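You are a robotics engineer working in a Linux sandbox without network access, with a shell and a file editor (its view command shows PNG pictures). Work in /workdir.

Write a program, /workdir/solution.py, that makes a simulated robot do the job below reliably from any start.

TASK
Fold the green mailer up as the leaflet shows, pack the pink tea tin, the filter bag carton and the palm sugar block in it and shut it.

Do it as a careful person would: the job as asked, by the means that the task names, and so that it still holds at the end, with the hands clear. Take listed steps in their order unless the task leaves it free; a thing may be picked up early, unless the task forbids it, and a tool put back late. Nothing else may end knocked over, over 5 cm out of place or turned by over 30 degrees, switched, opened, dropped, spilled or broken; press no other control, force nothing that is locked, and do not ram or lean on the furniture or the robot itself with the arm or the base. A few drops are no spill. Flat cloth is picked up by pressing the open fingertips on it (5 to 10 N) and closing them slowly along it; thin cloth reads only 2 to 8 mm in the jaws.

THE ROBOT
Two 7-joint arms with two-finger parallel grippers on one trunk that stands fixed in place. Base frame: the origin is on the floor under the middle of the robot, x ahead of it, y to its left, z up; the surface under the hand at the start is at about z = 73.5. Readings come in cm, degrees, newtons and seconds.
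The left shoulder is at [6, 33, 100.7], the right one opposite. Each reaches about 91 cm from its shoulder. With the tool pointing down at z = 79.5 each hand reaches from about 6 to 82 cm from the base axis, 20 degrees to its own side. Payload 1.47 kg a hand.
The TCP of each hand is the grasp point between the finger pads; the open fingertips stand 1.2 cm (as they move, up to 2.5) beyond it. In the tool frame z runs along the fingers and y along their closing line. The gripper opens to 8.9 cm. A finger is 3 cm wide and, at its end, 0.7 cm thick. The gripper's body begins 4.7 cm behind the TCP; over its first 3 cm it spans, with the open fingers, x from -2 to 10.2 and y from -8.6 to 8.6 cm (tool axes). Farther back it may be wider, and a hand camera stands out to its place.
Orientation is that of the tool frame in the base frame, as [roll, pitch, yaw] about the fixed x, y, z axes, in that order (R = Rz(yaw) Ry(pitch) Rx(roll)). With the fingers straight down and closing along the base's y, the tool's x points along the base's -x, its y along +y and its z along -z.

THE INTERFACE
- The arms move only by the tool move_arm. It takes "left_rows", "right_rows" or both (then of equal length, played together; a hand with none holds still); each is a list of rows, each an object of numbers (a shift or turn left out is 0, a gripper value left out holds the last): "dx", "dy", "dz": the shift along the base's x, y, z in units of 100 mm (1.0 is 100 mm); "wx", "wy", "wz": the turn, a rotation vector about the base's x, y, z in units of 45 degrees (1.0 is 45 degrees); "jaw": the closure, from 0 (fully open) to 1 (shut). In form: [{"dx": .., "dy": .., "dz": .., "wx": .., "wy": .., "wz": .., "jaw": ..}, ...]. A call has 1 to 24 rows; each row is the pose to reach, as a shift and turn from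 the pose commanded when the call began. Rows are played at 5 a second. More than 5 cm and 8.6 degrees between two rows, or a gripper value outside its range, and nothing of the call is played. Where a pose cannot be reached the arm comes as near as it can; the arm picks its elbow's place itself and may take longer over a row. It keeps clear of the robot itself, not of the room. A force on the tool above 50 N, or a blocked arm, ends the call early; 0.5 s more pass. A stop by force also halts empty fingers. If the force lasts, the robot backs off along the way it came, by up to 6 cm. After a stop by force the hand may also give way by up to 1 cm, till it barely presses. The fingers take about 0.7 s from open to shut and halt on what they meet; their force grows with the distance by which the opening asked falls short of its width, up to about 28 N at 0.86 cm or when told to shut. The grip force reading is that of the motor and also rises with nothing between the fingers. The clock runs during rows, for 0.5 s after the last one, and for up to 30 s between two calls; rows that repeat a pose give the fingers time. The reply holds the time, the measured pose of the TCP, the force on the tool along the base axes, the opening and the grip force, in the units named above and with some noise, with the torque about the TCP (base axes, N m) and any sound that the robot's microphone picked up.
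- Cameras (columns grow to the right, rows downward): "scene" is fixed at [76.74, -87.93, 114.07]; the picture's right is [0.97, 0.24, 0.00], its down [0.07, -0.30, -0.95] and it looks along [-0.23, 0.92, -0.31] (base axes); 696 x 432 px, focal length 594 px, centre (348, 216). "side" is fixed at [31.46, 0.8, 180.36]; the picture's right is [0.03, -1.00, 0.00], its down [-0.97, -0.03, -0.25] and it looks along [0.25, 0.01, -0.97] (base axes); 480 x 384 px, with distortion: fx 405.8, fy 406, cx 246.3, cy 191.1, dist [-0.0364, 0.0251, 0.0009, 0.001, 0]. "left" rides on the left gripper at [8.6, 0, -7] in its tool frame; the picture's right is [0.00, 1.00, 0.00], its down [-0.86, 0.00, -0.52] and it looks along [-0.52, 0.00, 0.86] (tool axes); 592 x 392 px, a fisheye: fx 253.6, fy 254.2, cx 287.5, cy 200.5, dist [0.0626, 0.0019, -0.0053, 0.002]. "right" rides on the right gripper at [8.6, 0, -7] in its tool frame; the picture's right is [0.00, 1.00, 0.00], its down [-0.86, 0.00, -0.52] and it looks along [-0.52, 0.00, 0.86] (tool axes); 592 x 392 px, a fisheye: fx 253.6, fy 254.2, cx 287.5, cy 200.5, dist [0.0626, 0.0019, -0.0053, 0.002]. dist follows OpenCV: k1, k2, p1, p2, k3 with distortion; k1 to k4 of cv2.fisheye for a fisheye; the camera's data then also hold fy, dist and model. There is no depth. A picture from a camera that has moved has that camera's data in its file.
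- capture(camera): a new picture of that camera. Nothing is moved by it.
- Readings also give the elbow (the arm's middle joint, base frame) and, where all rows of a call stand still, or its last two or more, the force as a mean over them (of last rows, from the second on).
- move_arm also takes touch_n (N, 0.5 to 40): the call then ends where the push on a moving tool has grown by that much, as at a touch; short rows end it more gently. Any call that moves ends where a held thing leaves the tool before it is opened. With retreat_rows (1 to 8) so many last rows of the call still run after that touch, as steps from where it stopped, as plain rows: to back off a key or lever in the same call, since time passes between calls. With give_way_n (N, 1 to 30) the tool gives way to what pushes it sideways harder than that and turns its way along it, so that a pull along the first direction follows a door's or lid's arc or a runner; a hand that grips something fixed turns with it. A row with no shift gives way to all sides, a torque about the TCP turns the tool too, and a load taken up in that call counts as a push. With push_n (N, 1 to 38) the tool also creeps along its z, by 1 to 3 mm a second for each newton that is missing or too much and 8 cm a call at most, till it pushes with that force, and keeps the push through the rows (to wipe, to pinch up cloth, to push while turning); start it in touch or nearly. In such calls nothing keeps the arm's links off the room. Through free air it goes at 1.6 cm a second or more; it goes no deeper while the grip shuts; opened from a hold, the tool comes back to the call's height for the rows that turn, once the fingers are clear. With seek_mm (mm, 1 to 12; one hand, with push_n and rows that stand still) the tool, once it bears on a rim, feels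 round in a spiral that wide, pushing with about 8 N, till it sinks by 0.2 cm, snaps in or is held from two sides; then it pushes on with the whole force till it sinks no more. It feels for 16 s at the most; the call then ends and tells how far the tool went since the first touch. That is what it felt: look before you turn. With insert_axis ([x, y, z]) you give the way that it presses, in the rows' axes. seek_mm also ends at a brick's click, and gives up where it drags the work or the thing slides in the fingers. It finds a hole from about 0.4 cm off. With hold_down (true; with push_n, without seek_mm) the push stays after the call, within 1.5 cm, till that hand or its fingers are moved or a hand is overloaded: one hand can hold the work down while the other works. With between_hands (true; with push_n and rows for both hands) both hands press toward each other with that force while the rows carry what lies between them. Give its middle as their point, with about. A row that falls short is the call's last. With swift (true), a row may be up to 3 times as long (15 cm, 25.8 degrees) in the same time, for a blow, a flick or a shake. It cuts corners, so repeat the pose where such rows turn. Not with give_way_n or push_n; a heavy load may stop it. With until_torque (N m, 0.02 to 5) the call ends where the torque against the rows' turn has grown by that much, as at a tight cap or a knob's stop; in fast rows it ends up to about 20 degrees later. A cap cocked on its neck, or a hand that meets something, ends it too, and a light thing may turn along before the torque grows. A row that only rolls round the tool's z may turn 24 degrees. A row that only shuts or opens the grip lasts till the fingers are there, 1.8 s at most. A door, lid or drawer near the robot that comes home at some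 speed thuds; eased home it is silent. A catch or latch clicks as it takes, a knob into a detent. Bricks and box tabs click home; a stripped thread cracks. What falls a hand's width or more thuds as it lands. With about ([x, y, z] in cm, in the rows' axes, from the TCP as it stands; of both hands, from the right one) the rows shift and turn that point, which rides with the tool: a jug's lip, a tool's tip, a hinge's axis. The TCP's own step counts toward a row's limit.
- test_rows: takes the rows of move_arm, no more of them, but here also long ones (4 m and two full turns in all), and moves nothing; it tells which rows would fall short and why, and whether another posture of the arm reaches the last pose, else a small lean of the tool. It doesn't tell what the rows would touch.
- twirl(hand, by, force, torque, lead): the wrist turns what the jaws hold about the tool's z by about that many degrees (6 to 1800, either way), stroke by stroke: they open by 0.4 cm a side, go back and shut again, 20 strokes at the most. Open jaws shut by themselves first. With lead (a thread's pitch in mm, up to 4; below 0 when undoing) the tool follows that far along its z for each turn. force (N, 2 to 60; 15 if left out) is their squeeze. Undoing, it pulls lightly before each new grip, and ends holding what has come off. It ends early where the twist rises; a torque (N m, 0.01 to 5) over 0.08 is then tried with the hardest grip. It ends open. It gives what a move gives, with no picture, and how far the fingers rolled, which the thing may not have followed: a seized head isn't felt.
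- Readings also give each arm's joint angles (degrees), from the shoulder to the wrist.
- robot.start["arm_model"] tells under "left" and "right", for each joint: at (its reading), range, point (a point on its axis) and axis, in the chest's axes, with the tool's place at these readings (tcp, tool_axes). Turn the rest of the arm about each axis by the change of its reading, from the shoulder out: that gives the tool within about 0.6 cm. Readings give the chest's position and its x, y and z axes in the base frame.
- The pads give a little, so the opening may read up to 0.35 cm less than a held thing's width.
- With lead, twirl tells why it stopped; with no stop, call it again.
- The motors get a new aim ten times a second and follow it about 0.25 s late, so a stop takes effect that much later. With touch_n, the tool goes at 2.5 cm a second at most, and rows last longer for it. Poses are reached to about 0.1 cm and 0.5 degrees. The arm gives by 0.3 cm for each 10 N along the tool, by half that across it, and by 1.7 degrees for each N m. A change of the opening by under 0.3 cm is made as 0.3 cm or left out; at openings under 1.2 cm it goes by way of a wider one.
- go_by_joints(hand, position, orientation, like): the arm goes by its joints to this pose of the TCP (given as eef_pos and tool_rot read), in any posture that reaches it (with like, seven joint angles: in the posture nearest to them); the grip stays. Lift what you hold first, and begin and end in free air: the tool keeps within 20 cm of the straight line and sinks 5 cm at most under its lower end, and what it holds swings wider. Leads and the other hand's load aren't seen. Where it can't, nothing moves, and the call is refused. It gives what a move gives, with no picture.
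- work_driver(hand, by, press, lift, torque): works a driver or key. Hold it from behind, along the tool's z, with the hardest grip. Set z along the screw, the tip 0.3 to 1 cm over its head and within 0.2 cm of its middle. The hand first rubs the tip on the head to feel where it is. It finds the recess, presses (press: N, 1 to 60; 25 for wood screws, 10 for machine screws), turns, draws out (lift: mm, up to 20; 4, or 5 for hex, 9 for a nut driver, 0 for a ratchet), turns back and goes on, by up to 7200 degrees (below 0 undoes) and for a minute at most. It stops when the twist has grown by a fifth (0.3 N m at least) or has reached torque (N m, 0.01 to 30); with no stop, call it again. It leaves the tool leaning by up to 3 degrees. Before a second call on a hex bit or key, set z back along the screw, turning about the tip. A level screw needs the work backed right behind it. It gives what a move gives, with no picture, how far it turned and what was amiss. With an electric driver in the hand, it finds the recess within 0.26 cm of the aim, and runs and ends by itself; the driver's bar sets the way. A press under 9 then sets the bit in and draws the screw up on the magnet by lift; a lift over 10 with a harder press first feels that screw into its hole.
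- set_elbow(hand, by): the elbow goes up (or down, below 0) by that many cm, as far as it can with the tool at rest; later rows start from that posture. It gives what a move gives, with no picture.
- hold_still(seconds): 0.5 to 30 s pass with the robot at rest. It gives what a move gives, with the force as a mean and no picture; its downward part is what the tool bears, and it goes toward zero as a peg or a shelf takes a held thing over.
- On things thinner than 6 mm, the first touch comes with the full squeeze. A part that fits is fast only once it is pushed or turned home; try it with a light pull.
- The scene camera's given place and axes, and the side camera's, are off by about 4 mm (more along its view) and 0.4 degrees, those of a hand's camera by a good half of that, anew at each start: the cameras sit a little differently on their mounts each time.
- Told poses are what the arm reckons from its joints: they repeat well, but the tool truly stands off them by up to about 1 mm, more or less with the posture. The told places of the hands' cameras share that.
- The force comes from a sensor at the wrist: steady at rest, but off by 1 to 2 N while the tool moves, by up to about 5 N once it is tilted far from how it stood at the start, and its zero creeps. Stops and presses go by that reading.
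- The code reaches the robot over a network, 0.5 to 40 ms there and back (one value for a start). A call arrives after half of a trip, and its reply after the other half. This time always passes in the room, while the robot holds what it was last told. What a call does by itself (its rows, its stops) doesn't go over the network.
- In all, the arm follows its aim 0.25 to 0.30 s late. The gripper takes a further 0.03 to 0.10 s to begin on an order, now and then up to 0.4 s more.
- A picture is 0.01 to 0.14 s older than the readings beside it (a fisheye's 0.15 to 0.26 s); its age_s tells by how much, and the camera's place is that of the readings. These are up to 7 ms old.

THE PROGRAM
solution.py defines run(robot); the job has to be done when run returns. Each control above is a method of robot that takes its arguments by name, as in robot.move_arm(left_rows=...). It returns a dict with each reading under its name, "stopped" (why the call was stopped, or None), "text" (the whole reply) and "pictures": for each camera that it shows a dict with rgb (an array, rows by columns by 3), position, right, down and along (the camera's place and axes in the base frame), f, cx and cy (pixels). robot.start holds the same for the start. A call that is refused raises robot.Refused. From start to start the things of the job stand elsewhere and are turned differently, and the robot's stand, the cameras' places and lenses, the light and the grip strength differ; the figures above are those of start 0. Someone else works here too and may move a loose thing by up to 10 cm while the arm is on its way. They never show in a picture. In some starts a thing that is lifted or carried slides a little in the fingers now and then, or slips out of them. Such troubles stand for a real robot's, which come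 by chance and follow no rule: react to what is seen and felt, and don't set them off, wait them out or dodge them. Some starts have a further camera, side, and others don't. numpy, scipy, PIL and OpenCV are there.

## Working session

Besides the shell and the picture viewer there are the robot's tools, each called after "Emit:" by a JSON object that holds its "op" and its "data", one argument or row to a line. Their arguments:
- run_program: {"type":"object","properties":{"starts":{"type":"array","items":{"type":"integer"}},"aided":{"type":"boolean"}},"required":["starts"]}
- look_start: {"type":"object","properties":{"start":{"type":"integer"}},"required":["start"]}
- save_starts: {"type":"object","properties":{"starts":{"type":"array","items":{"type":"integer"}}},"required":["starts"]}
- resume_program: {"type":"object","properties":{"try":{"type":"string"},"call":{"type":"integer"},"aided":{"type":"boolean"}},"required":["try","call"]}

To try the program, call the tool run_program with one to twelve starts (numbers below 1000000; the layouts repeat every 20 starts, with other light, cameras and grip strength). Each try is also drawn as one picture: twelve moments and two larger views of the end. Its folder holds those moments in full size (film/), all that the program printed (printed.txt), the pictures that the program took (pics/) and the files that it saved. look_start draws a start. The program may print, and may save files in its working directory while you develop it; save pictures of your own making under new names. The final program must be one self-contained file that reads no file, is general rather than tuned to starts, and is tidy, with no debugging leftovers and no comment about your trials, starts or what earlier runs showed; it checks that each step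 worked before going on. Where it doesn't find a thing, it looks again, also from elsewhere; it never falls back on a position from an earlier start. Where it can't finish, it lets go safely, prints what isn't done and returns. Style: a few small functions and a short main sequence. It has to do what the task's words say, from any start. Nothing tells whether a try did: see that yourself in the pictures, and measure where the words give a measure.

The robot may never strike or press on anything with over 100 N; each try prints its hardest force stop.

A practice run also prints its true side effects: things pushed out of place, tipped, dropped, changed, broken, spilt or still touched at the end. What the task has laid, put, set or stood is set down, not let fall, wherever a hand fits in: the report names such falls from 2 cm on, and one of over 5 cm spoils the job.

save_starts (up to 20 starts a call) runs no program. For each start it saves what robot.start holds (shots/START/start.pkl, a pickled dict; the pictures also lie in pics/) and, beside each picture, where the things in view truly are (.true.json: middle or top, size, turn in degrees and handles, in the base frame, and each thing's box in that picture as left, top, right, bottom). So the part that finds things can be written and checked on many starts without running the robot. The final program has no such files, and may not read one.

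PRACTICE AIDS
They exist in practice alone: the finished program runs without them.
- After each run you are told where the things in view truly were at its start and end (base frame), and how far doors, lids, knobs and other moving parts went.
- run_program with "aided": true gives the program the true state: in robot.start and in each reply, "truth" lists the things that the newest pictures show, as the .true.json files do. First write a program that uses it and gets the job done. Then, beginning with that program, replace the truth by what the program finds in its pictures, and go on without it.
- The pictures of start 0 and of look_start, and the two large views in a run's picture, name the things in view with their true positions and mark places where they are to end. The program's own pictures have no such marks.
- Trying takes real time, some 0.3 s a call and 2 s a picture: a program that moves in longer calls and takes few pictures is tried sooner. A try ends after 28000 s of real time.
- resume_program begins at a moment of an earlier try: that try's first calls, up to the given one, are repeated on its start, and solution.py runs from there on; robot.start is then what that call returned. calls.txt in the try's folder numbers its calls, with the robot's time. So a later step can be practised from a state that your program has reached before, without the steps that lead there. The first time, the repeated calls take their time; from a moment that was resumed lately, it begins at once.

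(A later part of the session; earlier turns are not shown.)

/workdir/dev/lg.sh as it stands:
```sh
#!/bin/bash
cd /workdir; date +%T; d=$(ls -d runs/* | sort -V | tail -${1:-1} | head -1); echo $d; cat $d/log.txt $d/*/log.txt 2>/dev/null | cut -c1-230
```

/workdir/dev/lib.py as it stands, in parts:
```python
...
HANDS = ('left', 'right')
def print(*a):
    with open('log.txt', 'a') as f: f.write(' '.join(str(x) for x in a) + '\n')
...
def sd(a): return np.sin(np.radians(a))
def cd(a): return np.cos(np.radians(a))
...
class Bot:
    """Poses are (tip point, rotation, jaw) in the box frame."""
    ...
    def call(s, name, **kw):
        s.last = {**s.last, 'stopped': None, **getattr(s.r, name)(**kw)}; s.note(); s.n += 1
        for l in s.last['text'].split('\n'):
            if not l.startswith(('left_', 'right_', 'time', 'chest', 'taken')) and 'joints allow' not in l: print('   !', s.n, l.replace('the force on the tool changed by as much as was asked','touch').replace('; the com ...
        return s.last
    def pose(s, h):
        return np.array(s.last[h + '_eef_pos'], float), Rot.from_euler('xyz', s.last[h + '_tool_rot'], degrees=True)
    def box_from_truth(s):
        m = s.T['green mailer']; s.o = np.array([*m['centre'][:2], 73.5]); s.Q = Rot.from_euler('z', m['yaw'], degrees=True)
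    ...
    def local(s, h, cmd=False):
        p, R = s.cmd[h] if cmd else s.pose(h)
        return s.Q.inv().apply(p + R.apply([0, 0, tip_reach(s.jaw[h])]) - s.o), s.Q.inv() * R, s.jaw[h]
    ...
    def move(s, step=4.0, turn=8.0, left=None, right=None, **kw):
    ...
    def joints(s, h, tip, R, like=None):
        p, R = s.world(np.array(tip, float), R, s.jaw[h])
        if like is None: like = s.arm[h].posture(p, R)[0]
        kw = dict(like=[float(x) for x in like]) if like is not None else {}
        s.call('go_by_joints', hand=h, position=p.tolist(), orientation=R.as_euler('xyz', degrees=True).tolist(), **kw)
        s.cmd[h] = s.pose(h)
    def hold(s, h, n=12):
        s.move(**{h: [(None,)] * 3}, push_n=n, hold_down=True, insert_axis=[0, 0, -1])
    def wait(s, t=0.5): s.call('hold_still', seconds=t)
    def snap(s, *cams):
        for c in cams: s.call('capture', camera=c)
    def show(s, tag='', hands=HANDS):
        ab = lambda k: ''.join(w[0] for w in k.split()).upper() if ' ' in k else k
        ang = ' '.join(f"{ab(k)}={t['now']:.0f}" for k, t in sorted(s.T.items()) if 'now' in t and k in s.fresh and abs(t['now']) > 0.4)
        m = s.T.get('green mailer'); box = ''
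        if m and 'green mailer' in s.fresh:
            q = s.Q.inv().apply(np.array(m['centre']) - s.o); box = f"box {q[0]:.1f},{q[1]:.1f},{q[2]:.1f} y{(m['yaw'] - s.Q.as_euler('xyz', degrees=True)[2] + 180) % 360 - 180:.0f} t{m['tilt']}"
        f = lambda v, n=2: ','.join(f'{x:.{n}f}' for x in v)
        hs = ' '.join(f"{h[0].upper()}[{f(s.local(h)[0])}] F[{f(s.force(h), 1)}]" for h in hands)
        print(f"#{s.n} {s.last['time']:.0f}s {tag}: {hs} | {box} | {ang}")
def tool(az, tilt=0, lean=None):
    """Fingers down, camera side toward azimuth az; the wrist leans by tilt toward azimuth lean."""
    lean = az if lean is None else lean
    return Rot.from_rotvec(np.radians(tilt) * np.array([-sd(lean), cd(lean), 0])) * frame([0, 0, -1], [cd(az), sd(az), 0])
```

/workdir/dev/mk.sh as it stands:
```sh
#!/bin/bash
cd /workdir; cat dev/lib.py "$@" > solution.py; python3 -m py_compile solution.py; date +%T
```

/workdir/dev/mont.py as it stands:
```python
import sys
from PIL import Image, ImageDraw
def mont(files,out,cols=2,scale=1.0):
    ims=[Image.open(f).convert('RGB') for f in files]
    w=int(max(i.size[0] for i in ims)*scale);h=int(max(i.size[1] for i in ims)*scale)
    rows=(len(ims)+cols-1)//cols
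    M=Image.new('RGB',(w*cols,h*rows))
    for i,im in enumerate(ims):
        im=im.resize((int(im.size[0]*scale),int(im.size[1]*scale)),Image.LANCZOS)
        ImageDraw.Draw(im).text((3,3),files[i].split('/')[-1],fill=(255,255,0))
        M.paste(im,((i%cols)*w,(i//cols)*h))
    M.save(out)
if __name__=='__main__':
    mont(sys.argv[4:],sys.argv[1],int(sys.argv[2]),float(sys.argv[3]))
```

Emit:
{"op": "run_program", "data": {
  "starts": [5],
  "aided": true
}}

```text
start 5: the program ran to its end; ended at 62 s after 45 calls; force stops 0; side effects: mailer is still touched; picture: runs/009_start5/film.png
truly, at the start (base frame, cm): green mailer middle [47.3, 8.8, 73.6], turned -111.0 degrees; pink tea tin middle [69.1, -17.5, 75.4], turned 171.0 degrees; green mailer inside top [47.7, 8.6, 73.8], turned -111.0 degrees; filter bag carton middle [67.1, -26.3, 75.3], turned 162.0 degrees; palm sugar block middle [65.2, -35.0, 75.3], turned 170.0 degrees; green mailer front wall middle [38.9, 12.0, 73.6], turned to 0.0 degrees (shut 90.0, open 0.0); green mailer back wall middle [55.8, 5.5, 73.6], turned to -0.0 degrees (shut 90.0, open 0.0); green mailer right outer wall middle [42.8, -2.9, 73.6], turned to -0.0 degrees (shut 90.0, open 0.0); green mailer right front ear middle [34.8, 1.1, 73.6], turned to -0.0 degrees (shut 90.0, open 0.0); green mailer left outer wall middle [51.8, 20.4, 73.6], turned to -0.0 degrees (shut 90.0, open 0.0); green mailer left front ear middle [43.1, 22.8, 73.6], turned to -0.0 degrees (shut 90.0, open 0.0); green mailer right back ear middle [51.5, -5.3, 73.6], turned to 0.0 degrees (shut 90.0, open 0.0); green mailer right wall top middle [41.6, -6.2, 73.6], turned to 0.0 degrees (shut 90.0, open 0.0); green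 mailer left back ear middle [59.8, 16.4, 73.6], turned to 0.0 degrees (shut 90.0, open 0.0); green mailer left wall top middle [53.0, 23.7, 73.6], turned to 0.0 degrees (shut 90.0, open 0.0); green mailer right inner wall middle [40.4, -9.4, 73.6], turned to 0.0 degrees (shut 90.0, open 0.0)
truly, at the end (base frame, cm): green mailer middle [47.8, 9.1, 73.7], turned -111.0 degrees; pink tea tin middle [69.1, -17.5, 75.4], turned 171.0 degrees; green mailer inside top [48.2, 8.9, 73.8], turned -111.0 degrees; filter bag carton middle [67.1, -26.3, 75.3], turned 162.0 degrees; palm sugar block middle [65.2, -35.0, 75.3], turned 170.0 degrees; green mailer back wall middle [56.3, 5.8, 73.6], turned to 0.0 degrees (shut 90.0, open 0.0); green mailer front wall middle [39.4, 12.3, 73.7], turned to -0.0 degrees (shut 90.0, open 0.0); green mailer left front ear middle [43.7, 23.1, 73.7], turned to 0.0 degrees (shut 90.0, open 0.0); green mailer right back ear middle [52.0, -5.0, 73.7], turned to 0.1 degrees (shut 90.0, open 0.0); green mailer right outer wall middle [43.3, -2.6, 73.7], turned to 0.6 degrees (shut 90.0, open 0.0); green mailer left back ear middle [60.3, 16.7, 73.7], turned to 0.1 degrees (shut 90.0, open 0.0); green mailer lid middle [64.6, 2.6, 73.7], turned to 0.2 degrees (shut 90.0, open 0.0); green mailer left outer wall middle [52.3, 20.7, 73.7], turned to 0.2 degrees (shut 90.0, open 0.0); green mailer right front ear middle [35.3, 1.4, 73.7], turned to 0.0 degrees (shut 90.0, open 0.0); green mailer right wall top middle [42.1, -5.9, 73.7], turned to -0.1 degrees (shut 90.0, open 0.0); green mailer right lid wing middle [60.8, -7.3, 73.7], turned to -0.0 degrees (shut 90.0, open 0.0)
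truly, parts that move: green mailer front wall turns from 90 (shut) to 0 (open) degrees: 0 at the start, 0 to 3.8 on the way, -0 at the end; green mailer back wall turns from 90 (shut) to 0 (open) degrees: -0 at the start, -0 to 3.4 on the way, 0 at the end; green mailer right outer wall turns from 90 (shut) to 0 (open) degrees: -0 at the start, -0 to 0.6 on the way, 0.6 at the end; green mailer right front ear turns from 90 (shut) to 0 (open) degrees: -0 at the start, -0.1 to -0 on the way, 0 at the end; green mailer left outer wall turns from 90 (shut) to 0 (open) degrees: -0 at the start, -0 to 0.4 on the way, 0.2 at the end; green mailer left front ear turns from 90 (shut) to 0 (open) degrees: -0 at the start, -0.1 to -0 on the way, 0 at the end; green mailer right back ear turns from 90 (shut) to 0 (open) degrees: 0 at the start, 0 to 0.1 on the way, 0.1 at the end; green mailer right wall top turns from 90 (shut) to 0 (open) degrees: 0 at the start, -0.1 to 0 on the way, -0.1 at the end
```

```bash
cd /workdir; dev/lg.sh
```

```text
14:38:00
runs/009_start5
#5 9s press: L[0.01,-14.67,1.03] F[-0.1,0.3,-0.2] R[-0.25,4.09,0.57] F[4.8,-3.2,15.8] | box -0.2,0.2,0.1 y0 t0 | 
   ! 7 stopped in row 5 (left hand): touch
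#7 12s side fast table: L[-3.13,-14.73,0.02] F[0.2,0.2,-0.1] | box -0.2,0.2,0.1 y0 t0 | 
   ! 9 stopped in row 10 (left hand): touch
#9 15s side fast edge: L[-3.10,-13.52,0.04] F[0.0,-0.1,-0.3] | box -0.2,0.2,0.2 y0 t0 | 
#10 16s side fast pre: L[-3.14,-13.47,0.02] F[-0.4,-2.9,-0.2] | box -0.3,0.2,0.2 y0 t0 | 
#11 17s side fast arc: L[-3.20,-13.33,1.55] F[-0.1,-3.8,-0.1] | box -0.3,0.3,0.5 y0 t3 | BW=3 FW=4 ROW=0
#12 17s side fast free: L[-3.15,-14.49,1.73] F[-0.0,0.1,-0.3] | box -0.3,0.3,0.2 y0 t0 | FW=1
   ! 14 stopped in row 5 (left hand): touch
#14 20s side slow table: L[-3.14,-14.75,0.02] F[0.0,-0.1,0.2] | box -0.3,0.3,0.2 y0 t0 | FW=1
   ! 16 stopped in row 12 (left hand): touch
#16 24s side slow edge: L[-3.18,-13.42,0.02] F[-0.2,-0.4,-0.5] | box -0.3,0.3,0.2 y0 t0 | 
#17 25s side slow pre: L[-3.21,-13.40,0.05] F[1.3,-3.4,-0.6] | box -0.3,0.3,0.2 y0 t0 | 
#18 28s side slow arc: L[-3.24,-13.25,1.47] F[0.2,-5.0,-0.9] | box -0.4,0.4,0.5 y0 t3 | BW=3 FW=4 ROW=0
#19 29s side slow free: L[-3.20,-14.38,1.67] F[0.4,0.4,0.1] | box -0.4,0.4,0.2 y0 t0 | FW=1 ROW=1
   ! 21 stopped in row 5 (left hand): touch
#21 34s pad 8 table: L[-3.17,-8.78,0.71] F[0.2,0.4,-0.1] | box -0.4,0.4,0.2 y0 t0 | FW=1 ROW=1
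   ! 23 stopped in row 12 (left hand): touch
#23 38s pad 8 edge: L[-3.17,-7.32,0.85] F[-0.2,0.6,0.6] | box -0.4,0.4,0.1 y0 t0 | ROW=1
#24 38s pad 8 pre: L[-3.22,-7.24,0.89] F[0.5,-1.8,3.4] | box -0.4,0.4,0.1 y0 t0 | ROW=1
#25 40s pad 8 arc: L[-3.21,-6.93,2.38] F[0.0,-0.1,-0.1] | box -0.4,0.4,0.2 y0 t0 | ROW=1
#26 41s pad 8 free: L[-3.18,-8.39,2.37] F[0.3,0.0,-0.2] | box -0.4,0.4,0.2 y0 t0 | ROW=1
   ! 30 stopped in row 4 (left hand): touch
#30 44s pad 20 table: L[-3.23,-9.12,1.60] F[-0.4,0.2,1.3] | box -0.4,0.4,0.2 y0 t0 | ROW=1
   ! 32 stopped in row 12 (left hand): touch
#32 48s pad 20 edge: L[-3.26,-7.51,1.79] F[-0.5,0.5,1.1] | box -0.4,0.4,0.1 y0 t0 | ROW=1
#33 48s pad 20 pre: L[-3.25,-7.47,1.76] F[0.5,-1.9,4.1] | box -0.4,0.4,0.1 y0 t0 | ROW=1
#34 50s pad 20 arc: L[-3.28,-7.09,3.40] F[0.2,-0.0,-0.8] | box -0.4,0.4,0.2 y0 t0 | ROW=1
#35 51s pad 20 free: L[-3.30,-8.56,3.41] F[0.2,0.2,-0.4] | box -0.5,0.4,0.2 y0 t0 | ROW=1
   ! 37 stopped in row 5 (left hand): touch
#37 54s back table: L[-3.18,-13.95,0.02] F[-0.1,-0.0,-0.2] | box -0.5,0.4,0.2 y0 t0 | ROW=1
   ! 39 stopped in row 12 (left hand): touch
#39 58s back edge: L[-3.22,-12.32,0.24] F[-0.2,0.8,1.3] | box -0.5,0.4,0.1 y0 t0 | ROW=1
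#40 59s back pre: L[-3.19,-12.29,0.21] F[-0.1,-2.5,3.9] | box -0.5,0.4,0.1 y0 t0 | ROW=1
#41 61s back arc: L[-3.17,-11.91,1.75] F[0.0,0.0,-0.4] | box -0.5,0.4,0.2 y0 t0 | ROW=1
#42 61s back free: L[-3.24,-13.41,1.72] F[-0.4,0.1,-0.5] | box -0.5,0.4,0.2 y0 t0 | ROW=1
```

```bash
cd /workdir; cat > dev/e3.py <<'E'
def run(robot):
    b = Bot(robot); b.box_from_truth()
    b.joints('right', [8, 3, 25], tool(90, 25))
    u = -3.2
    b.move(left=[([u, -14.6, 20], tool(-88), 1)], right=[([0, -2, 6], None, 0)])
    b.snap('scene')
    b.move(left=[([u, -14.6, 0.6],)], right=[([0, -3.5, 1.2],)])
    b.hold('right', 20); b.show('press')
    b.move(left=[([u, -14.6, -0.6],)], step=0.2, touch_n=2)
    p = b.local('left')[0] + [0, 0, 0.1]
    b.move(left=[(p,), (p + [0, 0.05, 0],)]); b.move(left=[(p + [0, 1.8, 0],)], step=0.15, touch_n=3); b.show('edge')
    p = b.local('left')[0]
    b.move(left=[(p + [0, 0.3, 0.03],)]); b.show('pre')
    b.move(left=[(p + [0, 0.3 + 6.3 * (1 - cd(a)), 6.3 * sd(a)],) for a in np.arange(3, 15.01, 3)]); b.show('arc')
    b.move(left=[(p + [0, 0.3 + 6.3 * (1 - cd(a)), 6.3 * sd(a)],) for a in np.arange(18, 30.01, 3)]); b.show('arc')
    b.move(left=[(p + [0, -1, 3],)]); b.show('free')
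    b.box_from_truth()
    for a in (45, 70, 90, 110, 130, 150, 165):
        if a == 110:
            b.move(right=[([0, -3.5, 2],), ([0, 3.5, 2],), ([0, 3.5, 1.2],)]); b.hold('right', 20)
        path = []
        for t in np.linspace(20, a, 12):
            if t <= 90: v, z = -5.9 - 6.3 * cd(t) - 0.15 * sd(t) - 1.5, min(4.5, max(0.3, 6.3 * sd(t) - 1.5))
            else: z = 4.5 * sd(t) - 0.15 * cd(t); v = -5.9 - 4.5 * cd(t) - 0.15 * sd(t) - 1.5
            path.append(([u, v, z + 0.15],))
        b.move(left=[([u, -14.3, 0.3],)] + path, step=1); b.wait(); b.show(f'fold {a}', ['left'])
        if a == 130: b.snap('scene')
        b.move(left=path[::-1][:11] + [([u, -14.3, 0.5],)], step=2); b.show('free', ['left']); b.wait(3); b.show('3s', ['left'])
    b.wait(30); b.show('30s'); b.snap('scene', 'left', 'right')
E
dev/mk.sh dev/e3.py
```

```text
14:38:34
```

Emit:
{"op": "run_program", "data": {
  "starts": [5],
  "aided": true
}}

```text
start 5: the program ran to its end; ended at 134 s after 48 calls; force stops 1, the hardest at 50 N; side effects: mailer is still touched; picture: runs/010_start5/film.png
truly, at the start (base frame, cm): green mailer middle [47.3, 8.8, 73.6], turned -111.0 degrees; pink tea tin middle [69.1, -17.5, 75.4], turned 171.0 degrees; green mailer inside top [47.7, 8.6, 73.8], turned -111.0 degrees; filter bag carton middle [67.1, -26.3, 75.3], turned 162.0 degrees; palm sugar block middle [65.2, -35.0, 75.3], turned 170.0 degrees; green mailer front wall middle [38.9, 12.0, 73.6], turned to 0.0 degrees (shut 90.0, open 0.0); green mailer back wall middle [55.8, 5.5, 73.6], turned to -0.0 degrees (shut 90.0, open 0.0); green mailer right outer wall middle [42.8, -2.9, 73.6], turned to -0.0 degrees (shut 90.0, open 0.0); green mailer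 right front ear middle [34.8, 1.1, 73.6], turned to -0.0 degrees (shut 90.0, open 0.0); green mailer left outer wall middle [51.8, 20.4, 73.6], turned to -0.0 degrees (shut 90.0, open 0.0); green mailer left front ear middle [43.1, 22.8, 73.6], turned to -0.0 degrees (shut 90.0, open 0.0); green mailer right back ear middle [51.5, -5.3, 73.6], turned to 0.0 degrees (shut 90.0, open 0.0); green mailer right wall top middle [41.6, -6.2, 73.6], turned to 0.0 degrees (shut 90.0, open 0.0); green mailer left back ear middle [59.8, 16.4, 73.6], turned to 0.0 degrees (shut 90.0, open 0.0); green mailer left wall top middle [53.0, 23.7, 73.6], turned to 0.0 degrees (shut 90.0, open 0.0); green mailer right inner wall middle [40.4, -9.4, 73.6], turned to 0.0 degrees (shut 90.0, open 0.0)
truly, at the end (base frame, cm): green mailer middle [49.4, 8.4, 73.6], turned -112.0 degrees; pink tea tin middle [69.4, -17.7, 75.4], turned 171.0 degrees; green mailer inside top [49.8, 8.2, 73.8], turned -112.0 degrees; filter bag carton middle [67.3, -26.4, 75.3], turned 161.0 degrees; palm sugar block middle [65.2, -35.2, 75.3], turned 169.0 degrees; green mailer back wall middle [57.8, 4.9, 73.6], turned to 0.0 degrees (shut 90.0, open 0.0); green mailer front wall middle [41.0, 11.7, 73.7], turned to 0.2 degrees (shut 90.0, open 0.0); green mailer left front ear middle [45.5, 22.5, 73.7], turned to 0.0 degrees (shut 90.0, open 0.0); green mailer right outer wall middle [44.7, -3.2, 73.7], turned to 0.1 degrees (shut 90.0, open 0.0); green mailer left outer wall middle [54.1, 19.9, 73.7], turned to 0.1 degrees (shut 90.0, open 0.0); green mailer right back ear middle [53.3, -5.8, 73.7], turned to 0.0 degrees (shut 90.0, open 0.0); green mailer left back ear middle [62.0, 15.8, 73.7], turned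 to 0.1 degrees (shut 90.0, open 0.0); green mailer right front ear middle [36.8, 0.9, 73.7], turned to -0.0 degrees (shut 90.0, open 0.0); green mailer right wall top middle [43.4, -6.5, 73.7], turned to 0.0 degrees (shut 90.0, open 0.0); green mailer lid middle [66.0, 1.6, 73.6], turned to -0.0 degrees (shut 90.0, open 0.0); green mailer left wall top middle [55.4, 23.2, 73.7], turned to -0.0 degrees (shut 90.0, open 0.0)
truly, parts that move: green mailer front wall turns from 90 (shut) to 0 (open) degrees: 0 at the start, 0 to 0.3 on the way, 0.2 at the end; green mailer back wall turns from 90 (shut) to 0 (open) degrees: -0 at the start, -0 to -0 on the way, 0 at the end; green mailer right outer wall turns from 90 (shut) to 0 (open) degrees: -0 at the start, -0 to 0.4 on the way, 0.1 at the end; green mailer right front ear turns from 90 (shut) to 0 (open) degrees: -0 at the start, -0 to -0 on the way, -0 at the end; green mailer left outer wall turns from 90 (shut) to 0 (open) degrees: -0 at the start, -0 to 0.2 on the way, 0.1 at the end; green mailer left front ear turns from 90 (shut) to 0 (open) degrees: -0 at the start, -0 to -0 on the way, 0 at the end; green mailer right back ear turns from 90 (shut) to 0 (open) degrees: 0 at the start, 0 to 0 on the way, 0 at the end; green mailer right wall top turns from 90 (shut) to 0 (open) degrees: 0 at the start, 0 to 0.1 on the way, 0 at the end
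```

```bash
cd /workdir; dev/lg.sh
```

```text
14:40:00
runs/010_start5
#5 9s press: L[-3.20,-14.65,0.68] F[0.0,0.0,0.0] R[-0.15,-3.50,0.90] F[5.8,-2.5,18.6] | box -0.0,0.1,0.1 y0 t0 | 
   ! 6 stopped in row 5 (left hand): touch
   ! 8 stopped in row 9 (left hand): touch
#8 14s edge: L[-3.13,-13.66,0.11] F[0.0,-0.4,0.0] R[-0.20,-3.48,0.89] F[6.4,-2.8,20.3] | box -0.0,0.1,0.1 y0 t0 | 
#9 15s pre: L[-3.22,-13.60,0.06] F[0.5,-3.6,0.2] R[-0.23,-3.46,0.91] F[4.9,-2.3,19.7] | box -0.0,0.1,0.1 y0 t0 | 
#10 16s arc: L[-3.17,-13.19,1.78] F[0.1,-0.1,-0.2] R[-0.23,-3.45,0.91] F[4.8,-1.8,19.9] | box -0.0,0.1,0.1 y0 t0 | 
#11 18s arc: L[-3.17,-12.50,3.30] F[-0.2,-0.2,-0.5] R[-0.24,-3.45,0.91] F[4.8,-1.8,19.6] | box -0.0,0.1,0.1 y0 t0 | 
#12 19s free: L[-3.14,-14.66,3.10] F[-0.1,-0.0,0.0] R[-0.25,-3.45,0.91] F[4.3,-2.1,19.4] | box -0.0,0.1,0.1 y0 t0 | 
#14 23s fold 45: L[-3.31,-11.98,3.02] F[0.1,-0.2,-0.3] | box 0.0,0.0,0.1 y0 t0 | 
#15 26s free: L[-3.24,-14.25,0.56] F[0.1,0.1,-0.4] | box -0.1,-0.0,0.1 y0 t0 | 
#16 30s 3s: L[-3.26,-14.26,0.55] F[-0.1,0.3,0.0] | box -0.1,0.1,0.1 y0 t0 | 
#18 34s fold 70: L[-3.27,-9.69,4.53] F[-0.1,-0.0,-0.1] | box -0.1,0.1,0.1 y0 t0 | 
#19 37s free: L[-3.27,-14.27,0.53] F[0.2,-0.0,-0.4] | box -0.1,0.1,0.1 y0 t0 | 
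#20 41s 3s: L[-3.25,-14.30,0.43] F[0.1,0.0,-0.3] | box -0.1,0.1,0.1 y0 t0 | 
#22 45s fold 90: L[-3.23,-7.58,4.56] F[0.2,-0.2,-0.2] | box -0.1,0.1,0.1 y0 t0 | 
#23 48s free: L[-3.20,-14.31,0.46] F[-0.1,0.1,0.1] | box -0.1,0.1,0.1 y0 t0 | 
#24 52s 3s: L[-3.22,-14.32,0.46] F[0.1,0.0,0.2] | box -0.1,0.1,0.1 y0 t0 | 
   ! 26 stops so far: 1, the hardest at 50 N
   ! 26 stopped in row 2 (right hand): the force on the tool passed its limit at 50 N (the readings are from after the stop); the commanded pose is now the measured one
   ! 27 stops so far: 1, the hardest at 50 N
   ! 28 stops so far: 1, the hardest at 50 N
#28 58s fold 110: L[-3.24,-5.98,4.35] F[0.2,-0.2,-0.1] | box -0.3,2.0,0.1 y-1 t0 | 
   ! 29 stops so far: 1, the hardest at 50 N
#29 61s free: L[-3.22,-14.28,0.49] F[-0.3,0.1,0.0] | box -0.3,2.0,0.1 y-1 t0 | 
   ! 30 stops so far: 1, the hardest at 50 N
#30 65s 3s: L[-3.23,-14.31,0.44] F[0.2,-0.0,-0.1] | box -0.3,2.0,0.1 y-1 t0 | 
   ! 31 stops so far: 1, the hardest at 50 N
   ! 32 stops so far: 1, the hardest at 50 N
#32 70s fold 130: L[-3.26,-4.63,3.62] F[0.1,-0.1,0.1] | box -0.3,2.0,0.1 y-1 t0 | 
   ! 34 stops so far: 1, the hardest at 50 N
#34 73s free: L[-3.24,-14.29,0.47] F[-0.2,0.2,-0.2] | box -0.3,2.0,0.1 y-1 t0 | 
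   ! 35 stops so far: 1, the hardest at 50 N
#35 77s 3s: L[-3.25,-14.30,0.47] F[0.2,0.2,-0.4] | box -0.3,2.0,0.1 y-1 t0 | 
   ! 36 stops so far: 1, the hardest at 50 N
   ! 37 stops so far: 1, the hardest at 50 N
#37 82s fold 150: L[-3.28,-3.59,2.45] F[-0.1,-0.1,-0.4] | box -0.3,2.0,0.1 y-1 t0 | 
   ! 38 stops so far: 1, the hardest at 50 N
#38 86s free: L[-3.22,-14.28,0.45] F[-0.1,0.1,-0.2] | box -0.3,2.0,0.1 y-1 t0 | 
   ! 39 stops so far: 1, the hardest at 50 N
#39 89s 3s: L[-3.23,-14.31,0.43] F[-0.1,-0.0,-0.4] | box -0.3,2.0,0.1 y-1 t0 | 
   ! 40 stops so far: 1, the hardest at 50 N
   ! 41 stops so far: 1, the hardest at 50 N
   ! 42 stops so far: 1, the hardest at 50 N
#42 96s fold 165: L[-3.23,-3.11,1.42] F[-0.1,-0.0,-0.2] | box -0.3,2.0,0.1 y-1 t0 | 
   ! 43 stops so far: 1, the hardest at 50 N
#43 99s free: L[-3.28,-14.32,0.47] F[-0.2,0.0,-0.1] | box -0.3,2.0,0.1 y-1 t0 | 
   ! 44 stops so far: 1, the hardest at 50 N
#44 103s 3s: L[-3.27,-14.31,0.48] F[-0.2,0.0,-0.2] | box -0.3,2.0,0.1 y-1 t0 | 
   ! 45 stops so far: 1, the hardest at 50 N
#45 133s 30s: L[-3.27,-14.31,0.48] F[-0.1,-0.1,-0.1] R[-0.04,3.47,1.00] F[0.2,-0.3,2.4] | box -0.3,2.0,0.1 y-1 t0 | 
```

```bash
cd /workdir; python3 - <<'E'
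s=open('dev/lib.py').read()
s=s.replace("'chest', 'taken')","'chest', 'taken', 'stops so far')")
s=s.replace("{t['now']:.0f}","{t['now']:.1f}")
s=s.replace("    def wait(s","""    def sync(s):
        for h in HANDS: s.cmd[h] = s.pose(h)
    def unhold(s, h, up=2.5):
        s.cmd[h] = s.pose(h); s.move(**{h: [(s.local(h)[0] + [0, 0, up],)]}); s.cmd[h] = s.pose(h)
    def wait(s""")
open('dev/lib.py','w').write(s)
E
cat > dev/e4.py <<'E'
def run(robot):
    b = Bot(robot); b.box_from_truth()
    b.joints('right', [8, 3, 25], tool(90, 25))
    u = -3.2
    b.move(left=[([u, -14.6, 20], tool(-88), 1)], right=[([0, -2, 6], None, 0)])
    b.snap('scene')
    b.move(left=[([u, -14.6, 0.6],)], right=[([-2, -3.5, 1.2],)])
    b.hold('right', 30); b.show('press')
    for pre, zs in ((0.7, [0.1, 0.2, 0.3, 0.4, 0.6, 0.8, 1.0, 1.3, 1.6, 2]), (1.0, [1, 2])):
        b.move(left=[([u, -14.6, 2],), ([u, -14.6, 0.5],)]); b.cmd['left'] = b.pose('left')
        b.move(left=[([u, -14.6, -0.6],)], step=0.2, touch_n=2)
        p = b.local('left')[0] + [0, 0, 0.1]
        b.move(left=[(p,), (p + [0, 0.05, 0],)]); b.move(left=[(p + [0, 1.8, 0],)], step=0.15, touch_n=3); b.show('edge')
        p = b.local('left')[0]
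        b.move(left=[(p + [0, pre, 0.0],)]); b.show('pre')
        for z in zs:
            b.move(left=[(p + [0, pre + 6.3 - np.sqrt(6.3**2 - z * z), z],)], step=0.25); b.show(f'up {z}', ['left'])
            print(b.local('left')[1].as_euler('xyz', degrees=True).round(1))
        b.move(left=[(p + [0, -1, 3],)]); b.show('free')
    b.snap('scene', 'left', 'right')
E
dev/mk.sh dev/e4.py
```

```text
14:40:34
```

Emit:
{"op": "run_program", "data": {
  "starts": [5],
  "aided": true
}}

```text
start 5: the program ran to its end; ended at 35 s after 32 calls; force stops 0; side effects: mailer is still touched; picture: runs/011_start5/film.png
truly, at the start (base frame, cm): green mailer middle [47.3, 8.8, 73.6], turned -111.0 degrees; pink tea tin middle [69.1, -17.5, 75.4], turned 171.0 degrees; green mailer inside top [47.7, 8.6, 73.8], turned -111.0 degrees; filter bag carton middle [67.1, -26.3, 75.3], turned 162.0 degrees; palm sugar block middle [65.2, -35.0, 75.3], turned 170.0 degrees; green mailer front wall middle [38.9, 12.0, 73.6], turned to 0.0 degrees (shut 90.0, open 0.0); green mailer back wall middle [55.8, 5.5, 73.6], turned to -0.0 degrees (shut 90.0, open 0.0); green mailer right outer wall middle [42.8, -2.9, 73.6], turned to -0.0 degrees (shut 90.0, open 0.0); green mailer right front ear middle [34.8, 1.1, 73.6], turned to -0.0 degrees (shut 90.0, open 0.0); green mailer left outer wall middle [51.8, 20.4, 73.6], turned to -0.0 degrees (shut 90.0, open 0.0); green mailer left front ear middle [43.1, 22.8, 73.6], turned to -0.0 degrees (shut 90.0, open 0.0); green mailer right back ear middle [51.5, -5.3, 73.6], turned to 0.0 degrees (shut 90.0, open 0.0); green mailer right wall top middle [41.6, -6.2, 73.6], turned to 0.0 degrees (shut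 90.0, open 0.0); green mailer left back ear middle [59.8, 16.4, 73.6], turned to 0.0 degrees (shut 90.0, open 0.0); green mailer left wall top middle [53.0, 23.7, 73.6], turned to 0.0 degrees (shut 90.0, open 0.0); green mailer right inner wall middle [40.4, -9.4, 73.6], turned to 0.0 degrees (shut 90.0, open 0.0)
truly, at the end (base frame, cm): green mailer middle [47.8, 8.8, 73.6], turned -112.0 degrees; pink tea tin middle [69.1, -17.5, 75.4], turned 171.0 degrees; green mailer inside top [48.2, 8.7, 73.8], turned -112.0 degrees; filter bag carton middle [67.1, -26.3, 75.3], turned 162.0 degrees; palm sugar block middle [65.2, -35.0, 75.3], turned 170.0 degrees; green mailer front wall middle [39.4, 12.2, 73.7], turned to 0.1 degrees (shut 90.0, open 0.0); green mailer left outer wall middle [52.4, 20.5, 73.6], turned to 0.0 degrees (shut 90.0, open 0.0); green mailer left front ear middle [43.8, 22.9, 73.7], turned to 0.1 degrees (shut 90.0, open 0.0); green mailer back wall middle [56.2, 5.5, 73.6], turned to 0.0 degrees (shut 90.0, open 0.0); green mailer left wall top middle [53.7, 23.7, 73.7], turned to -0.0 degrees (shut 90.0, open 0.0); green mailer right front ear middle [35.3, 1.3, 73.7], turned to 0.0 degrees (shut 90.0, open 0.0); green mailer right outer wall middle [43.2, -2.8, 73.7], turned to 0.8 degrees (shut 90.0, open 0.0); green mailer left back ear middle [60.4, 16.4, 73.7], turned to 0.0 degrees (shut 90.0, open 0.0); green mailer left inner wall middle [55.0, 26.9, 73.7], turned to -0.0 degrees (shut 90.0, open 0.0); green mailer right back ear middle [51.8, -5.2, 73.7], turned to 0.0 degrees (shut 90.0, open 0.0); green mailer right wall top middle [41.9, -6.0, 73.7], turned to -0.0 degrees (shut 90.0, open 0.0)
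truly, parts that move: green mailer front wall turns from 90 (shut) to 0 (open) degrees: 0 at the start, 0 to 14.9 on the way, 0.1 at the end; green mailer back wall turns from 90 (shut) to 0 (open) degrees: -0 at the start, -0 to -0 on the way, 0 at the end; green mailer right outer wall turns from 90 (shut) to 0 (open) degrees: -0 at the start, -0 to 0.8 on the way, 0.8 at the end; green mailer right front ear turns from 90 (shut) to 0 (open) degrees: -0 at the start, -0 to -0 on the way, 0 at the end; green mailer left outer wall turns from 90 (shut) to 0 (open) degrees: -0 at the start, -0 to -0 on the way, 0 at the end; green mailer left front ear turns from 90 (shut) to 0 (open) degrees: -0 at the start, -0 to 0.1 on the way, 0.1 at the end; green mailer right back ear turns from 90 (shut) to 0 (open) degrees: 0 at the start, 0 to 0 on the way, 0 at the end; green mailer right wall top turns from 90 (shut) to 0 (open) degrees: 0 at the start, 0 to 0 on the way, -0 at the end
```

```bash
cd /workdir; dev/lg.sh
```

```text
14:41:16
runs/011_start5
#5 9s press: L[-3.20,-14.66,0.63] F[-0.4,0.1,0.0] R[-2.16,-3.49,0.90] F[7.9,-4.3,23.5] | box -0.0,0.1,0.1 y0 t0 | 
   ! 7 stopped in row 5 (left hand): touch
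   ! 9 stopped in row 9 (left hand): touch
#9 15s edge: L[-3.15,-13.64,0.10] F[-0.1,-0.1,0.0] R[-2.28,-3.45,0.86] F[8.4,-3.7,28.4] | box -0.0,0.1,0.1 y0 t0 | 
#10 16s pre: L[-3.17,-13.56,0.02] F[-0.8,-9.7,4.9] R[-2.32,-3.42,0.86] F[6.8,-3.6,28.2] | box -0.1,0.2,0.1 y0 t0 | 
#11 16s up 0.1: L[-3.20,-13.53,0.03] F[-0.3,-6.7,-0.5] | box -0.1,0.2,0.1 y0 t0 | 
[179.9  -0.7 -88. ]
#12 17s up 0.2: L[-3.21,-13.49,0.02] F[-0.7,-6.9,0.3] | box -0.1,0.2,0.1 y0 t0 | 
[179.9  -0.7 -88. ]
#13 18s up 0.3: L[-3.23,-13.48,0.06] F[-0.3,-6.8,-0.6] | box -0.1,0.3,0.1 y0 t0 | FW=0.8
[179.9  -0.8 -88. ]
#14 18s up 0.4: L[-3.24,-13.49,0.25] F[-0.0,-5.8,-0.8] | box -0.2,0.2,0.1 y0 t0 | FW=2.1
[-180.    -0.7  -88. ]
#15 19s up 0.6: L[-3.25,-13.45,0.41] F[-1.8,-5.7,-1.4] | box -0.2,0.2,0.1 y0 t0 | FW=3.7
[179.9  -0.7 -87.9]
#16 20s up 0.8: L[-3.25,-13.44,0.55] F[0.4,-6.8,-1.4] | box -0.2,0.2,0.1 y0 t0 | FW=4.9
[179.9  -0.8 -88. ]
#17 21s up 1.0: L[-3.27,-13.41,0.78] F[-1.8,-6.6,-1.6] | box -0.2,0.2,0.1 y0 t0 | FW=6.9
[179.9  -0.9 -87.9]
#18 22s up 1.3: L[-3.24,-13.38,1.00] F[-1.6,-6.5,-1.9] | box -0.2,0.2,0.1 y0 t0 | FW=9.0
[179.9  -0.8 -87.9]
#19 23s up 1.6: L[-3.10,-12.77,1.68] F[-0.0,-0.2,-0.4] | box -0.2,0.2,0.1 y0 t0 | 
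[-179.9    0.   -88. ]
#20 24s up 2: L[-3.20,-12.59,2.11] F[-0.1,-0.0,-0.3] | box -0.2,0.2,0.1 y0 t0 | 
[-1.799e+02  1.000e-01 -8.800e+01]
#21 24s free: L[-3.12,-14.65,3.03] F[0.1,0.0,-0.3] R[-2.38,-3.30,0.85] F[5.5,-2.7,28.2] | box -0.2,0.2,0.1 y0 t0 | 
   ! 23 stopped in row 4 (left hand): touch
   ! 25 stopped in row 10 (left hand): touch
#25 30s edge: L[-3.24,-13.47,0.08] F[-0.1,-0.3,-0.1] R[-2.37,-3.29,0.85] F[5.5,-2.0,29.5] | box -0.2,0.2,0.1 y0 t0 | 
#26 31s pre: L[-3.24,-13.41,0.02] F[-0.2,-15.4,8.5] R[-2.38,-3.27,0.86] F[4.7,-1.1,29.0] | box -0.2,0.2,0.1 y0 t0 | 
#27 32s up 1: L[-3.32,-13.22,0.63] F[-1.4,-11.1,-1.1] | box -0.2,0.5,0.1 y-1 t0 | FW=5.6 ROW=0.8
[179.8  -1.3 -88. ]
#28 34s up 2: L[-3.32,-12.99,1.65] F[-1.6,-10.9,-1.8] | box -0.2,0.5,0.1 y-1 t0 | FW=14.9 ROW=0.8
[179.8  -1.3 -87.9]
#29 35s free: L[-3.25,-14.45,3.07] F[0.2,0.3,-0.5] R[-2.40,-3.12,0.84] F[4.6,-0.4,28.7] | box -0.2,0.5,0.1 y-1 t0 | ROW=0.8
```

```bash
cd /workdir; cat > dev/e3.py <<'E'
def run(robot):
    b = Bot(robot); b.box_from_truth()
    b.joints('right', [8, 3, 25], tool(90, 25))
    u = -3.2
    b.move(left=[([u, -14.6, 20], tool(-88), 1)], right=[([0, -2, 6], None, 0)])
    b.snap('scene')
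    b.move(left=[([u, -14.6, 0.6],)], right=[([-2, -3.5, 1.2],)])
    b.hold('right', 35); b.show('press')
    b.move(left=[([u, -14.6, -0.6],)], step=0.2, touch_n=2)
    p = b.local('left')[0] + [0, 0, 0.1]
    b.move(left=[(p,), (p + [0, 0.05, 0],)]); b.move(left=[(p + [0, 1.8, 0],)], step=0.15, touch_n=3); b.show('edge')
    p = b.local('left')[0]; pre = 1.2
    b.move(left=[(p + [0, pre, 0.1],)] + [(p + [0, pre + 6.3 * (1 - cd(a)), 0.3 + 6.3 * sd(a)],) for a in np.arange(4, 16.01, 4)]); b.show('arc')
    for a in (20, 25, 30, 35, 40, 45):
        b.move(left=[(p + [0, pre + 6.3 * (1 - cd(a)), 0.3 + 6.3 * sd(min(a, 30))],)], step=0.4); b.show('arc', ['left'])
    b.move(left=[(p + [0, 0, 1],), (p + [0, -1, 0.4],)]); b.show('free')
    b.box_from_truth(); b.cmd['left'] = b.pose('left')
    for a in (45, 70, 90, 110, 130, 150, 165):
        if a == 110:
            b.unhold('right'); b.move(right=[([0, 1.5, 2.5],), ([0, 1.5, 1.2],)]); b.hold('right', 30)
        b.box_from_truth()
        path = []
        for t in np.linspace(20, a, 12):
            if t <= 90: v, z = -5.9 - 6.3 * cd(t) - 0.15 * sd(t) - 1.5, min(4.5, max(0.2, 6.3 * sd(t) - 2))
            else: z = 4.5 * sd(t) - 0.15 * cd(t); v = -5.9 - 4.5 * cd(t) - 0.15 * sd(t) - 1.5
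            path.append(([u, v, z + 0.15],))
        b.move(left=[([u, -14.3, 0.3],)] + path, step=1); b.wait(); b.show(f'fold {a}', ['left'])
        if a == 130: b.snap('scene')
        b.move(left=path[::-1][:11] + [([u, -14.3, 0.5],)], step=2); b.show('free', ['left']); b.wait(3); b.show('3s', ['left'])
    b.wait(30); b.show('30s'); b.snap('scene', 'left', 'right')
E
dev/mk.sh dev/e3.py
```

```text
14:42:02
```

Emit:
{"op": "run_program", "data": {
  "starts": [5],
  "aided": true
}}

```text
start 5: the program ran to its end; ended at 137 s after 53 calls; force stops 1, the hardest at 50 N; side effects: mailer is still touched; picture: runs/012_start5/film.png
truly, at the start (base frame, cm): green mailer middle [47.3, 8.8, 73.6], turned -111.0 degrees; pink tea tin middle [69.1, -17.5, 75.4], turned 171.0 degrees; green mailer inside top [47.7, 8.6, 73.8], turned -111.0 degrees; filter bag carton middle [67.1, -26.3, 75.3], turned 162.0 degrees; palm sugar block middle [65.2, -35.0, 75.3], turned 170.0 degrees; green mailer front wall middle [38.9, 12.0, 73.6], turned to 0.0 degrees (shut 90.0, open 0.0); green mailer back wall middle [55.8, 5.5, 73.6], turned to -0.0 degrees (shut 90.0, open 0.0); green mailer right outer wall middle [42.8, -2.9, 73.6], turned to -0.0 degrees (shut 90.0, open 0.0); green mailer right front ear middle [34.8, 1.1, 73.6], turned to -0.0 degrees (shut 90.0, open 0.0); green mailer left outer wall middle [51.8, 20.4, 73.6], turned to -0.0 degrees (shut 90.0, open 0.0); green mailer left front ear middle [43.1, 22.8, 73.6], turned to -0.0 degrees (shut 90.0, open 0.0); green mailer right back ear middle [51.5, -5.3, 73.6], turned to 0.0 degrees (shut 90.0, open 0.0); green mailer right wall top middle [41.6, -6.2, 73.6], turned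 to 0.0 degrees (shut 90.0, open 0.0); green mailer left back ear middle [59.8, 16.4, 73.6], turned to 0.0 degrees (shut 90.0, open 0.0); green mailer left wall top middle [53.0, 23.7, 73.6], turned to 0.0 degrees (shut 90.0, open 0.0); green mailer right inner wall middle [40.4, -9.4, 73.6], turned to 0.0 degrees (shut 90.0, open 0.0)
truly, at the end (base frame, cm): green mailer middle [48.3, 8.9, 73.6], turned -111.0 degrees; pink tea tin middle [69.1, -17.5, 75.4], turned 171.0 degrees; green mailer inside top [48.6, 8.8, 73.8], turned -111.0 degrees; filter bag carton middle [67.1, -26.3, 75.3], turned 162.0 degrees; palm sugar block middle [65.2, -35.0, 75.3], turned 170.0 degrees; green mailer front wall middle [39.9, 12.2, 73.7], turned to 0.7 degrees (shut 90.0, open 0.0); green mailer back wall middle [56.7, 5.6, 73.7], turned to 0.0 degrees (shut 90.0, open 0.0); green mailer left front ear middle [44.2, 23.0, 73.7], turned to 0.2 degrees (shut 90.0, open 0.0); green mailer left outer wall middle [52.8, 20.5, 73.7], turned to 0.1 degrees (shut 90.0, open 0.0); green mailer right outer wall middle [43.7, -2.7, 73.7], turned to 0.1 degrees (shut 90.0, open 0.0); green mailer left back ear middle [60.8, 16.5, 73.7], turned to 0.3 degrees (shut 90.0, open 0.0); green mailer right back ear middle [52.3, -5.2, 73.7], turned to 0.0 degrees (shut 90.0, open 0.0); green mailer right front ear middle [35.7, 1.3, 73.7], turned to 0.0 degrees (shut 90.0, open 0.0); green mailer left wall top middle [54.1, 23.8, 73.7], turned to -0.0 degrees (shut 90.0, open 0.0); green mailer lid middle [65.0, 2.4, 73.7], turned to -0.0 degrees (shut 90.0, open 0.0); green mailer right wall top middle [42.4, -6.0, 73.7], turned to -0.1 degrees (shut 90.0, open 0.0)
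truly, parts that move: green mailer front wall turns from 90 (shut) to 0 (open) degrees: 0 at the start, 0 to 0.7 on the way, 0.7 at the end; green mailer back wall turns from 90 (shut) to 0 (open) degrees: -0 at the start, -0 to 0.1 on the way, 0 at the end; green mailer right outer wall turns from 90 (shut) to 0 (open) degrees: -0 at the start, -0 to 0.2 on the way, 0.1 at the end; green mailer right front ear turns from 90 (shut) to 0 (open) degrees: -0 at the start, -0 to -0 on the way, 0 at the end; green mailer left outer wall turns from 90 (shut) to 0 (open) degrees: -0 at the start, -0 to 0.3 on the way, 0.1 at the end; green mailer left front ear turns from 90 (shut) to 0 (open) degrees: -0 at the start, -0 to 0.3 on the way, 0.2 at the end; green mailer right back ear turns from 90 (shut) to 0 (open) degrees: 0 at the start, 0 to 0 on the way, 0 at the end; green mailer right wall top turns from 90 (shut) to 0 (open) degrees: 0 at the start, -0.1 to 0 on the way, -0.1 at the end
```

```bash
cd /workdir; dev/lg.sh
```

```text
14:43:31
runs/012_start5
#5 9s press: L[-3.21,-14.68,0.67] F[-0.0,-0.2,-0.2] R[-2.23,-3.44,0.91] F[7.9,-3.4,24.7] | box -0.0,0.1,0.1 y0 t0 | 
   ! 6 stopped in row 5 (left hand): touch
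   ! 8 stopped in row 9 (left hand): touch
#8 14s edge: L[-3.14,-13.65,0.05] F[-0.1,-0.0,-0.2] R[-2.34,-3.45,0.87] F[10.5,-4.8,33.8] | box -0.0,0.1,0.1 y0 t0 | 
   ! 9 stopped in row 2 (right hand): the force on the tool passed its limit at 50 N (the readings are from after the stop); the commanded pose is now the measured one
#9 15s arc: L[-3.16,-13.59,0.05] F[0.1,0.1,-0.2] R[-2.41,-3.42,0.94] F[0.4,0.7,1.7] | box -0.1,0.4,0.1 y0 t0 | FW=0.5
#10 17s arc: L[-3.21,-12.11,2.41] F[-0.1,-0.1,-0.1] | box -0.1,0.4,0.1 y0 t0 | FW=0.5
#11 18s arc: L[-3.18,-11.87,2.97] F[-0.1,0.1,-0.6] | box -0.1,0.4,0.1 y0 t0 | FW=0.5
#12 19s arc: L[-3.19,-11.65,3.44] F[0.1,0.3,0.0] | box -0.1,0.4,0.1 y0 t0 | FW=0.5
#13 19s arc: L[-3.19,-11.31,3.42] F[0.1,0.0,-0.1] | box -0.1,0.4,0.1 y0 t0 | FW=0.5
#14 20s arc: L[-3.18,-10.99,3.44] F[0.3,0.0,-0.1] | box -0.1,0.4,0.1 y0 t0 | FW=0.5
#15 21s arc: L[-3.15,-10.63,3.47] F[-0.0,0.1,-0.1] | box -0.1,0.4,0.1 y0 t0 | FW=0.5
#16 22s free: L[-3.22,-14.65,0.41] F[0.0,-0.1,-0.2] R[-2.45,-3.38,0.93] F[0.5,-1.1,3.1] | box -0.1,0.4,0.1 y0 t0 | FW=0.5
#18 26s fold 45: L[-3.12,-12.00,2.60] F[0.5,0.1,-0.2] | box -0.0,0.1,0.1 y0 t0 | FW=0.5
#19 29s free: L[-3.18,-14.33,0.49] F[-0.0,0.3,-0.4] | box -0.0,0.1,0.1 y0 t0 | FW=0.5
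#20 32s 3s: L[-3.18,-14.29,0.51] F[-0.0,0.3,-0.3] | box -0.0,0.1,0.1 y0 t0 | 
#22 37s fold 70: L[-3.18,-9.76,4.05] F[0.1,0.0,-0.2] | box 0.0,0.0,0.1 y0 t0 | 
#23 40s free: L[-3.23,-14.34,0.52] F[0.2,0.1,-0.1] | box 0.0,0.0,0.1 y0 t0 | 
#24 43s 3s: L[-3.23,-14.31,0.53] F[-0.0,0.1,-0.1] | box 0.0,0.0,0.1 y0 t0 | 
#26 47s fold 90: L[-3.13,-7.95,4.27] F[1.3,-9.6,-0.4] | box 0.0,0.4,0.1 y-1 t0 | 
#27 50s free: L[-3.15,-14.29,0.49] F[0.0,-0.1,-0.3] | box -0.0,0.1,0.1 y0 t0 | 
#28 54s 3s: L[-3.17,-14.27,0.50] F[0.0,0.2,-0.2] | box -0.0,0.1,0.1 y0 t0 | 
#33 61s fold 110: L[-3.12,-6.04,4.49] F[-0.0,0.1,-0.3] | box 0.0,0.0,0.1 y0 t0 | 
#34 64s free: L[-3.14,-14.37,0.54] F[0.0,0.2,-0.1] | box 0.0,0.0,0.1 y0 t0 | 
#35 68s 3s: L[-3.15,-14.36,0.55] F[-0.0,0.1,-0.2] | box 0.0,0.0,0.1 y0 t0 | 
#37 73s fold 130: L[-3.15,-4.65,3.72] F[-0.2,0.2,-0.4] | box 0.0,0.0,0.1 y0 t0 | 
#39 76s free: L[-3.14,-14.31,0.49] F[-0.1,-0.0,-0.6] | box -0.0,0.1,0.1 y0 t0 | 
#40 80s 3s: L[-3.14,-14.34,0.55] F[0.2,-0.0,-0.3] | box -0.0,0.1,0.1 y0 t0 | 
#42 85s fold 150: L[-3.08,-3.36,3.30] F[0.1,-10.0,13.6] | box 0.0,0.0,0.1 y0 t0 | 
#43 89s free: L[-3.15,-14.29,0.48] F[-0.2,0.2,-0.1] | box -0.1,-0.0,0.1 y0 t0 | 
#44 92s 3s: L[-3.16,-14.29,0.48] F[0.1,0.1,-0.1] | box -0.1,-0.0,0.1 y0 t0 | 
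#47 99s fold 165: L[-3.02,-2.59,2.90] F[-0.1,-16.7,25.3] | box -0.0,0.1,0.1 y0 t0 | FW=0.7
#48 102s free: L[-3.22,-14.25,0.48] F[-0.3,0.1,-0.2] | box -0.0,0.1,0.1 y0 t0 | FW=0.7
#49 106s 3s: L[-3.19,-14.28,0.49] F[-0.1,-0.1,-0.2] | box -0.0,0.1,0.1 y0 t0 | FW=0.7
#50 136s 30s: L[-3.19,-14.28,0.49] F[0.1,-0.1,-0.2] R[-0.35,1.63,0.79] F[5.0,-3.1,30.8] | box -0.1,0.2,0.1 y0 t0 | FW=0.7
```

```bash
cd /workdir; ls runs/012_start5/film runs/012_start5/pics | tr '\n' ' '; python3 dev/mont.py /tmp/a.png 2 1.2 $(ls runs/012_start5/pics/*scene.png | tail -2) $(ls runs/012_start5/pics/*left.png | tail -1) $(ls runs/012_start5/pics/*right.png | tail -1)
```

```text
runs/012_start5/film: 00_0s.png 01_6s.png 02_17s.png 03_29s.png 04_43s.png 05_56s.png 06_68s.png 07_73s.png 08_85s.png 09_98s.png 10_136s.png 11_137s.png  runs/012_start5/pics: 000_left.json 000_left.png 000_right.json 000_right.png 000_scene.json 000_scene.png 000_side.json 000_side.png 004_scene.json 004_scene.png 050_scene.json 050_scene.png 069_scene.json 069_scene.png 070_left.json 070_left.png 071_right.json 071_right.png 
```

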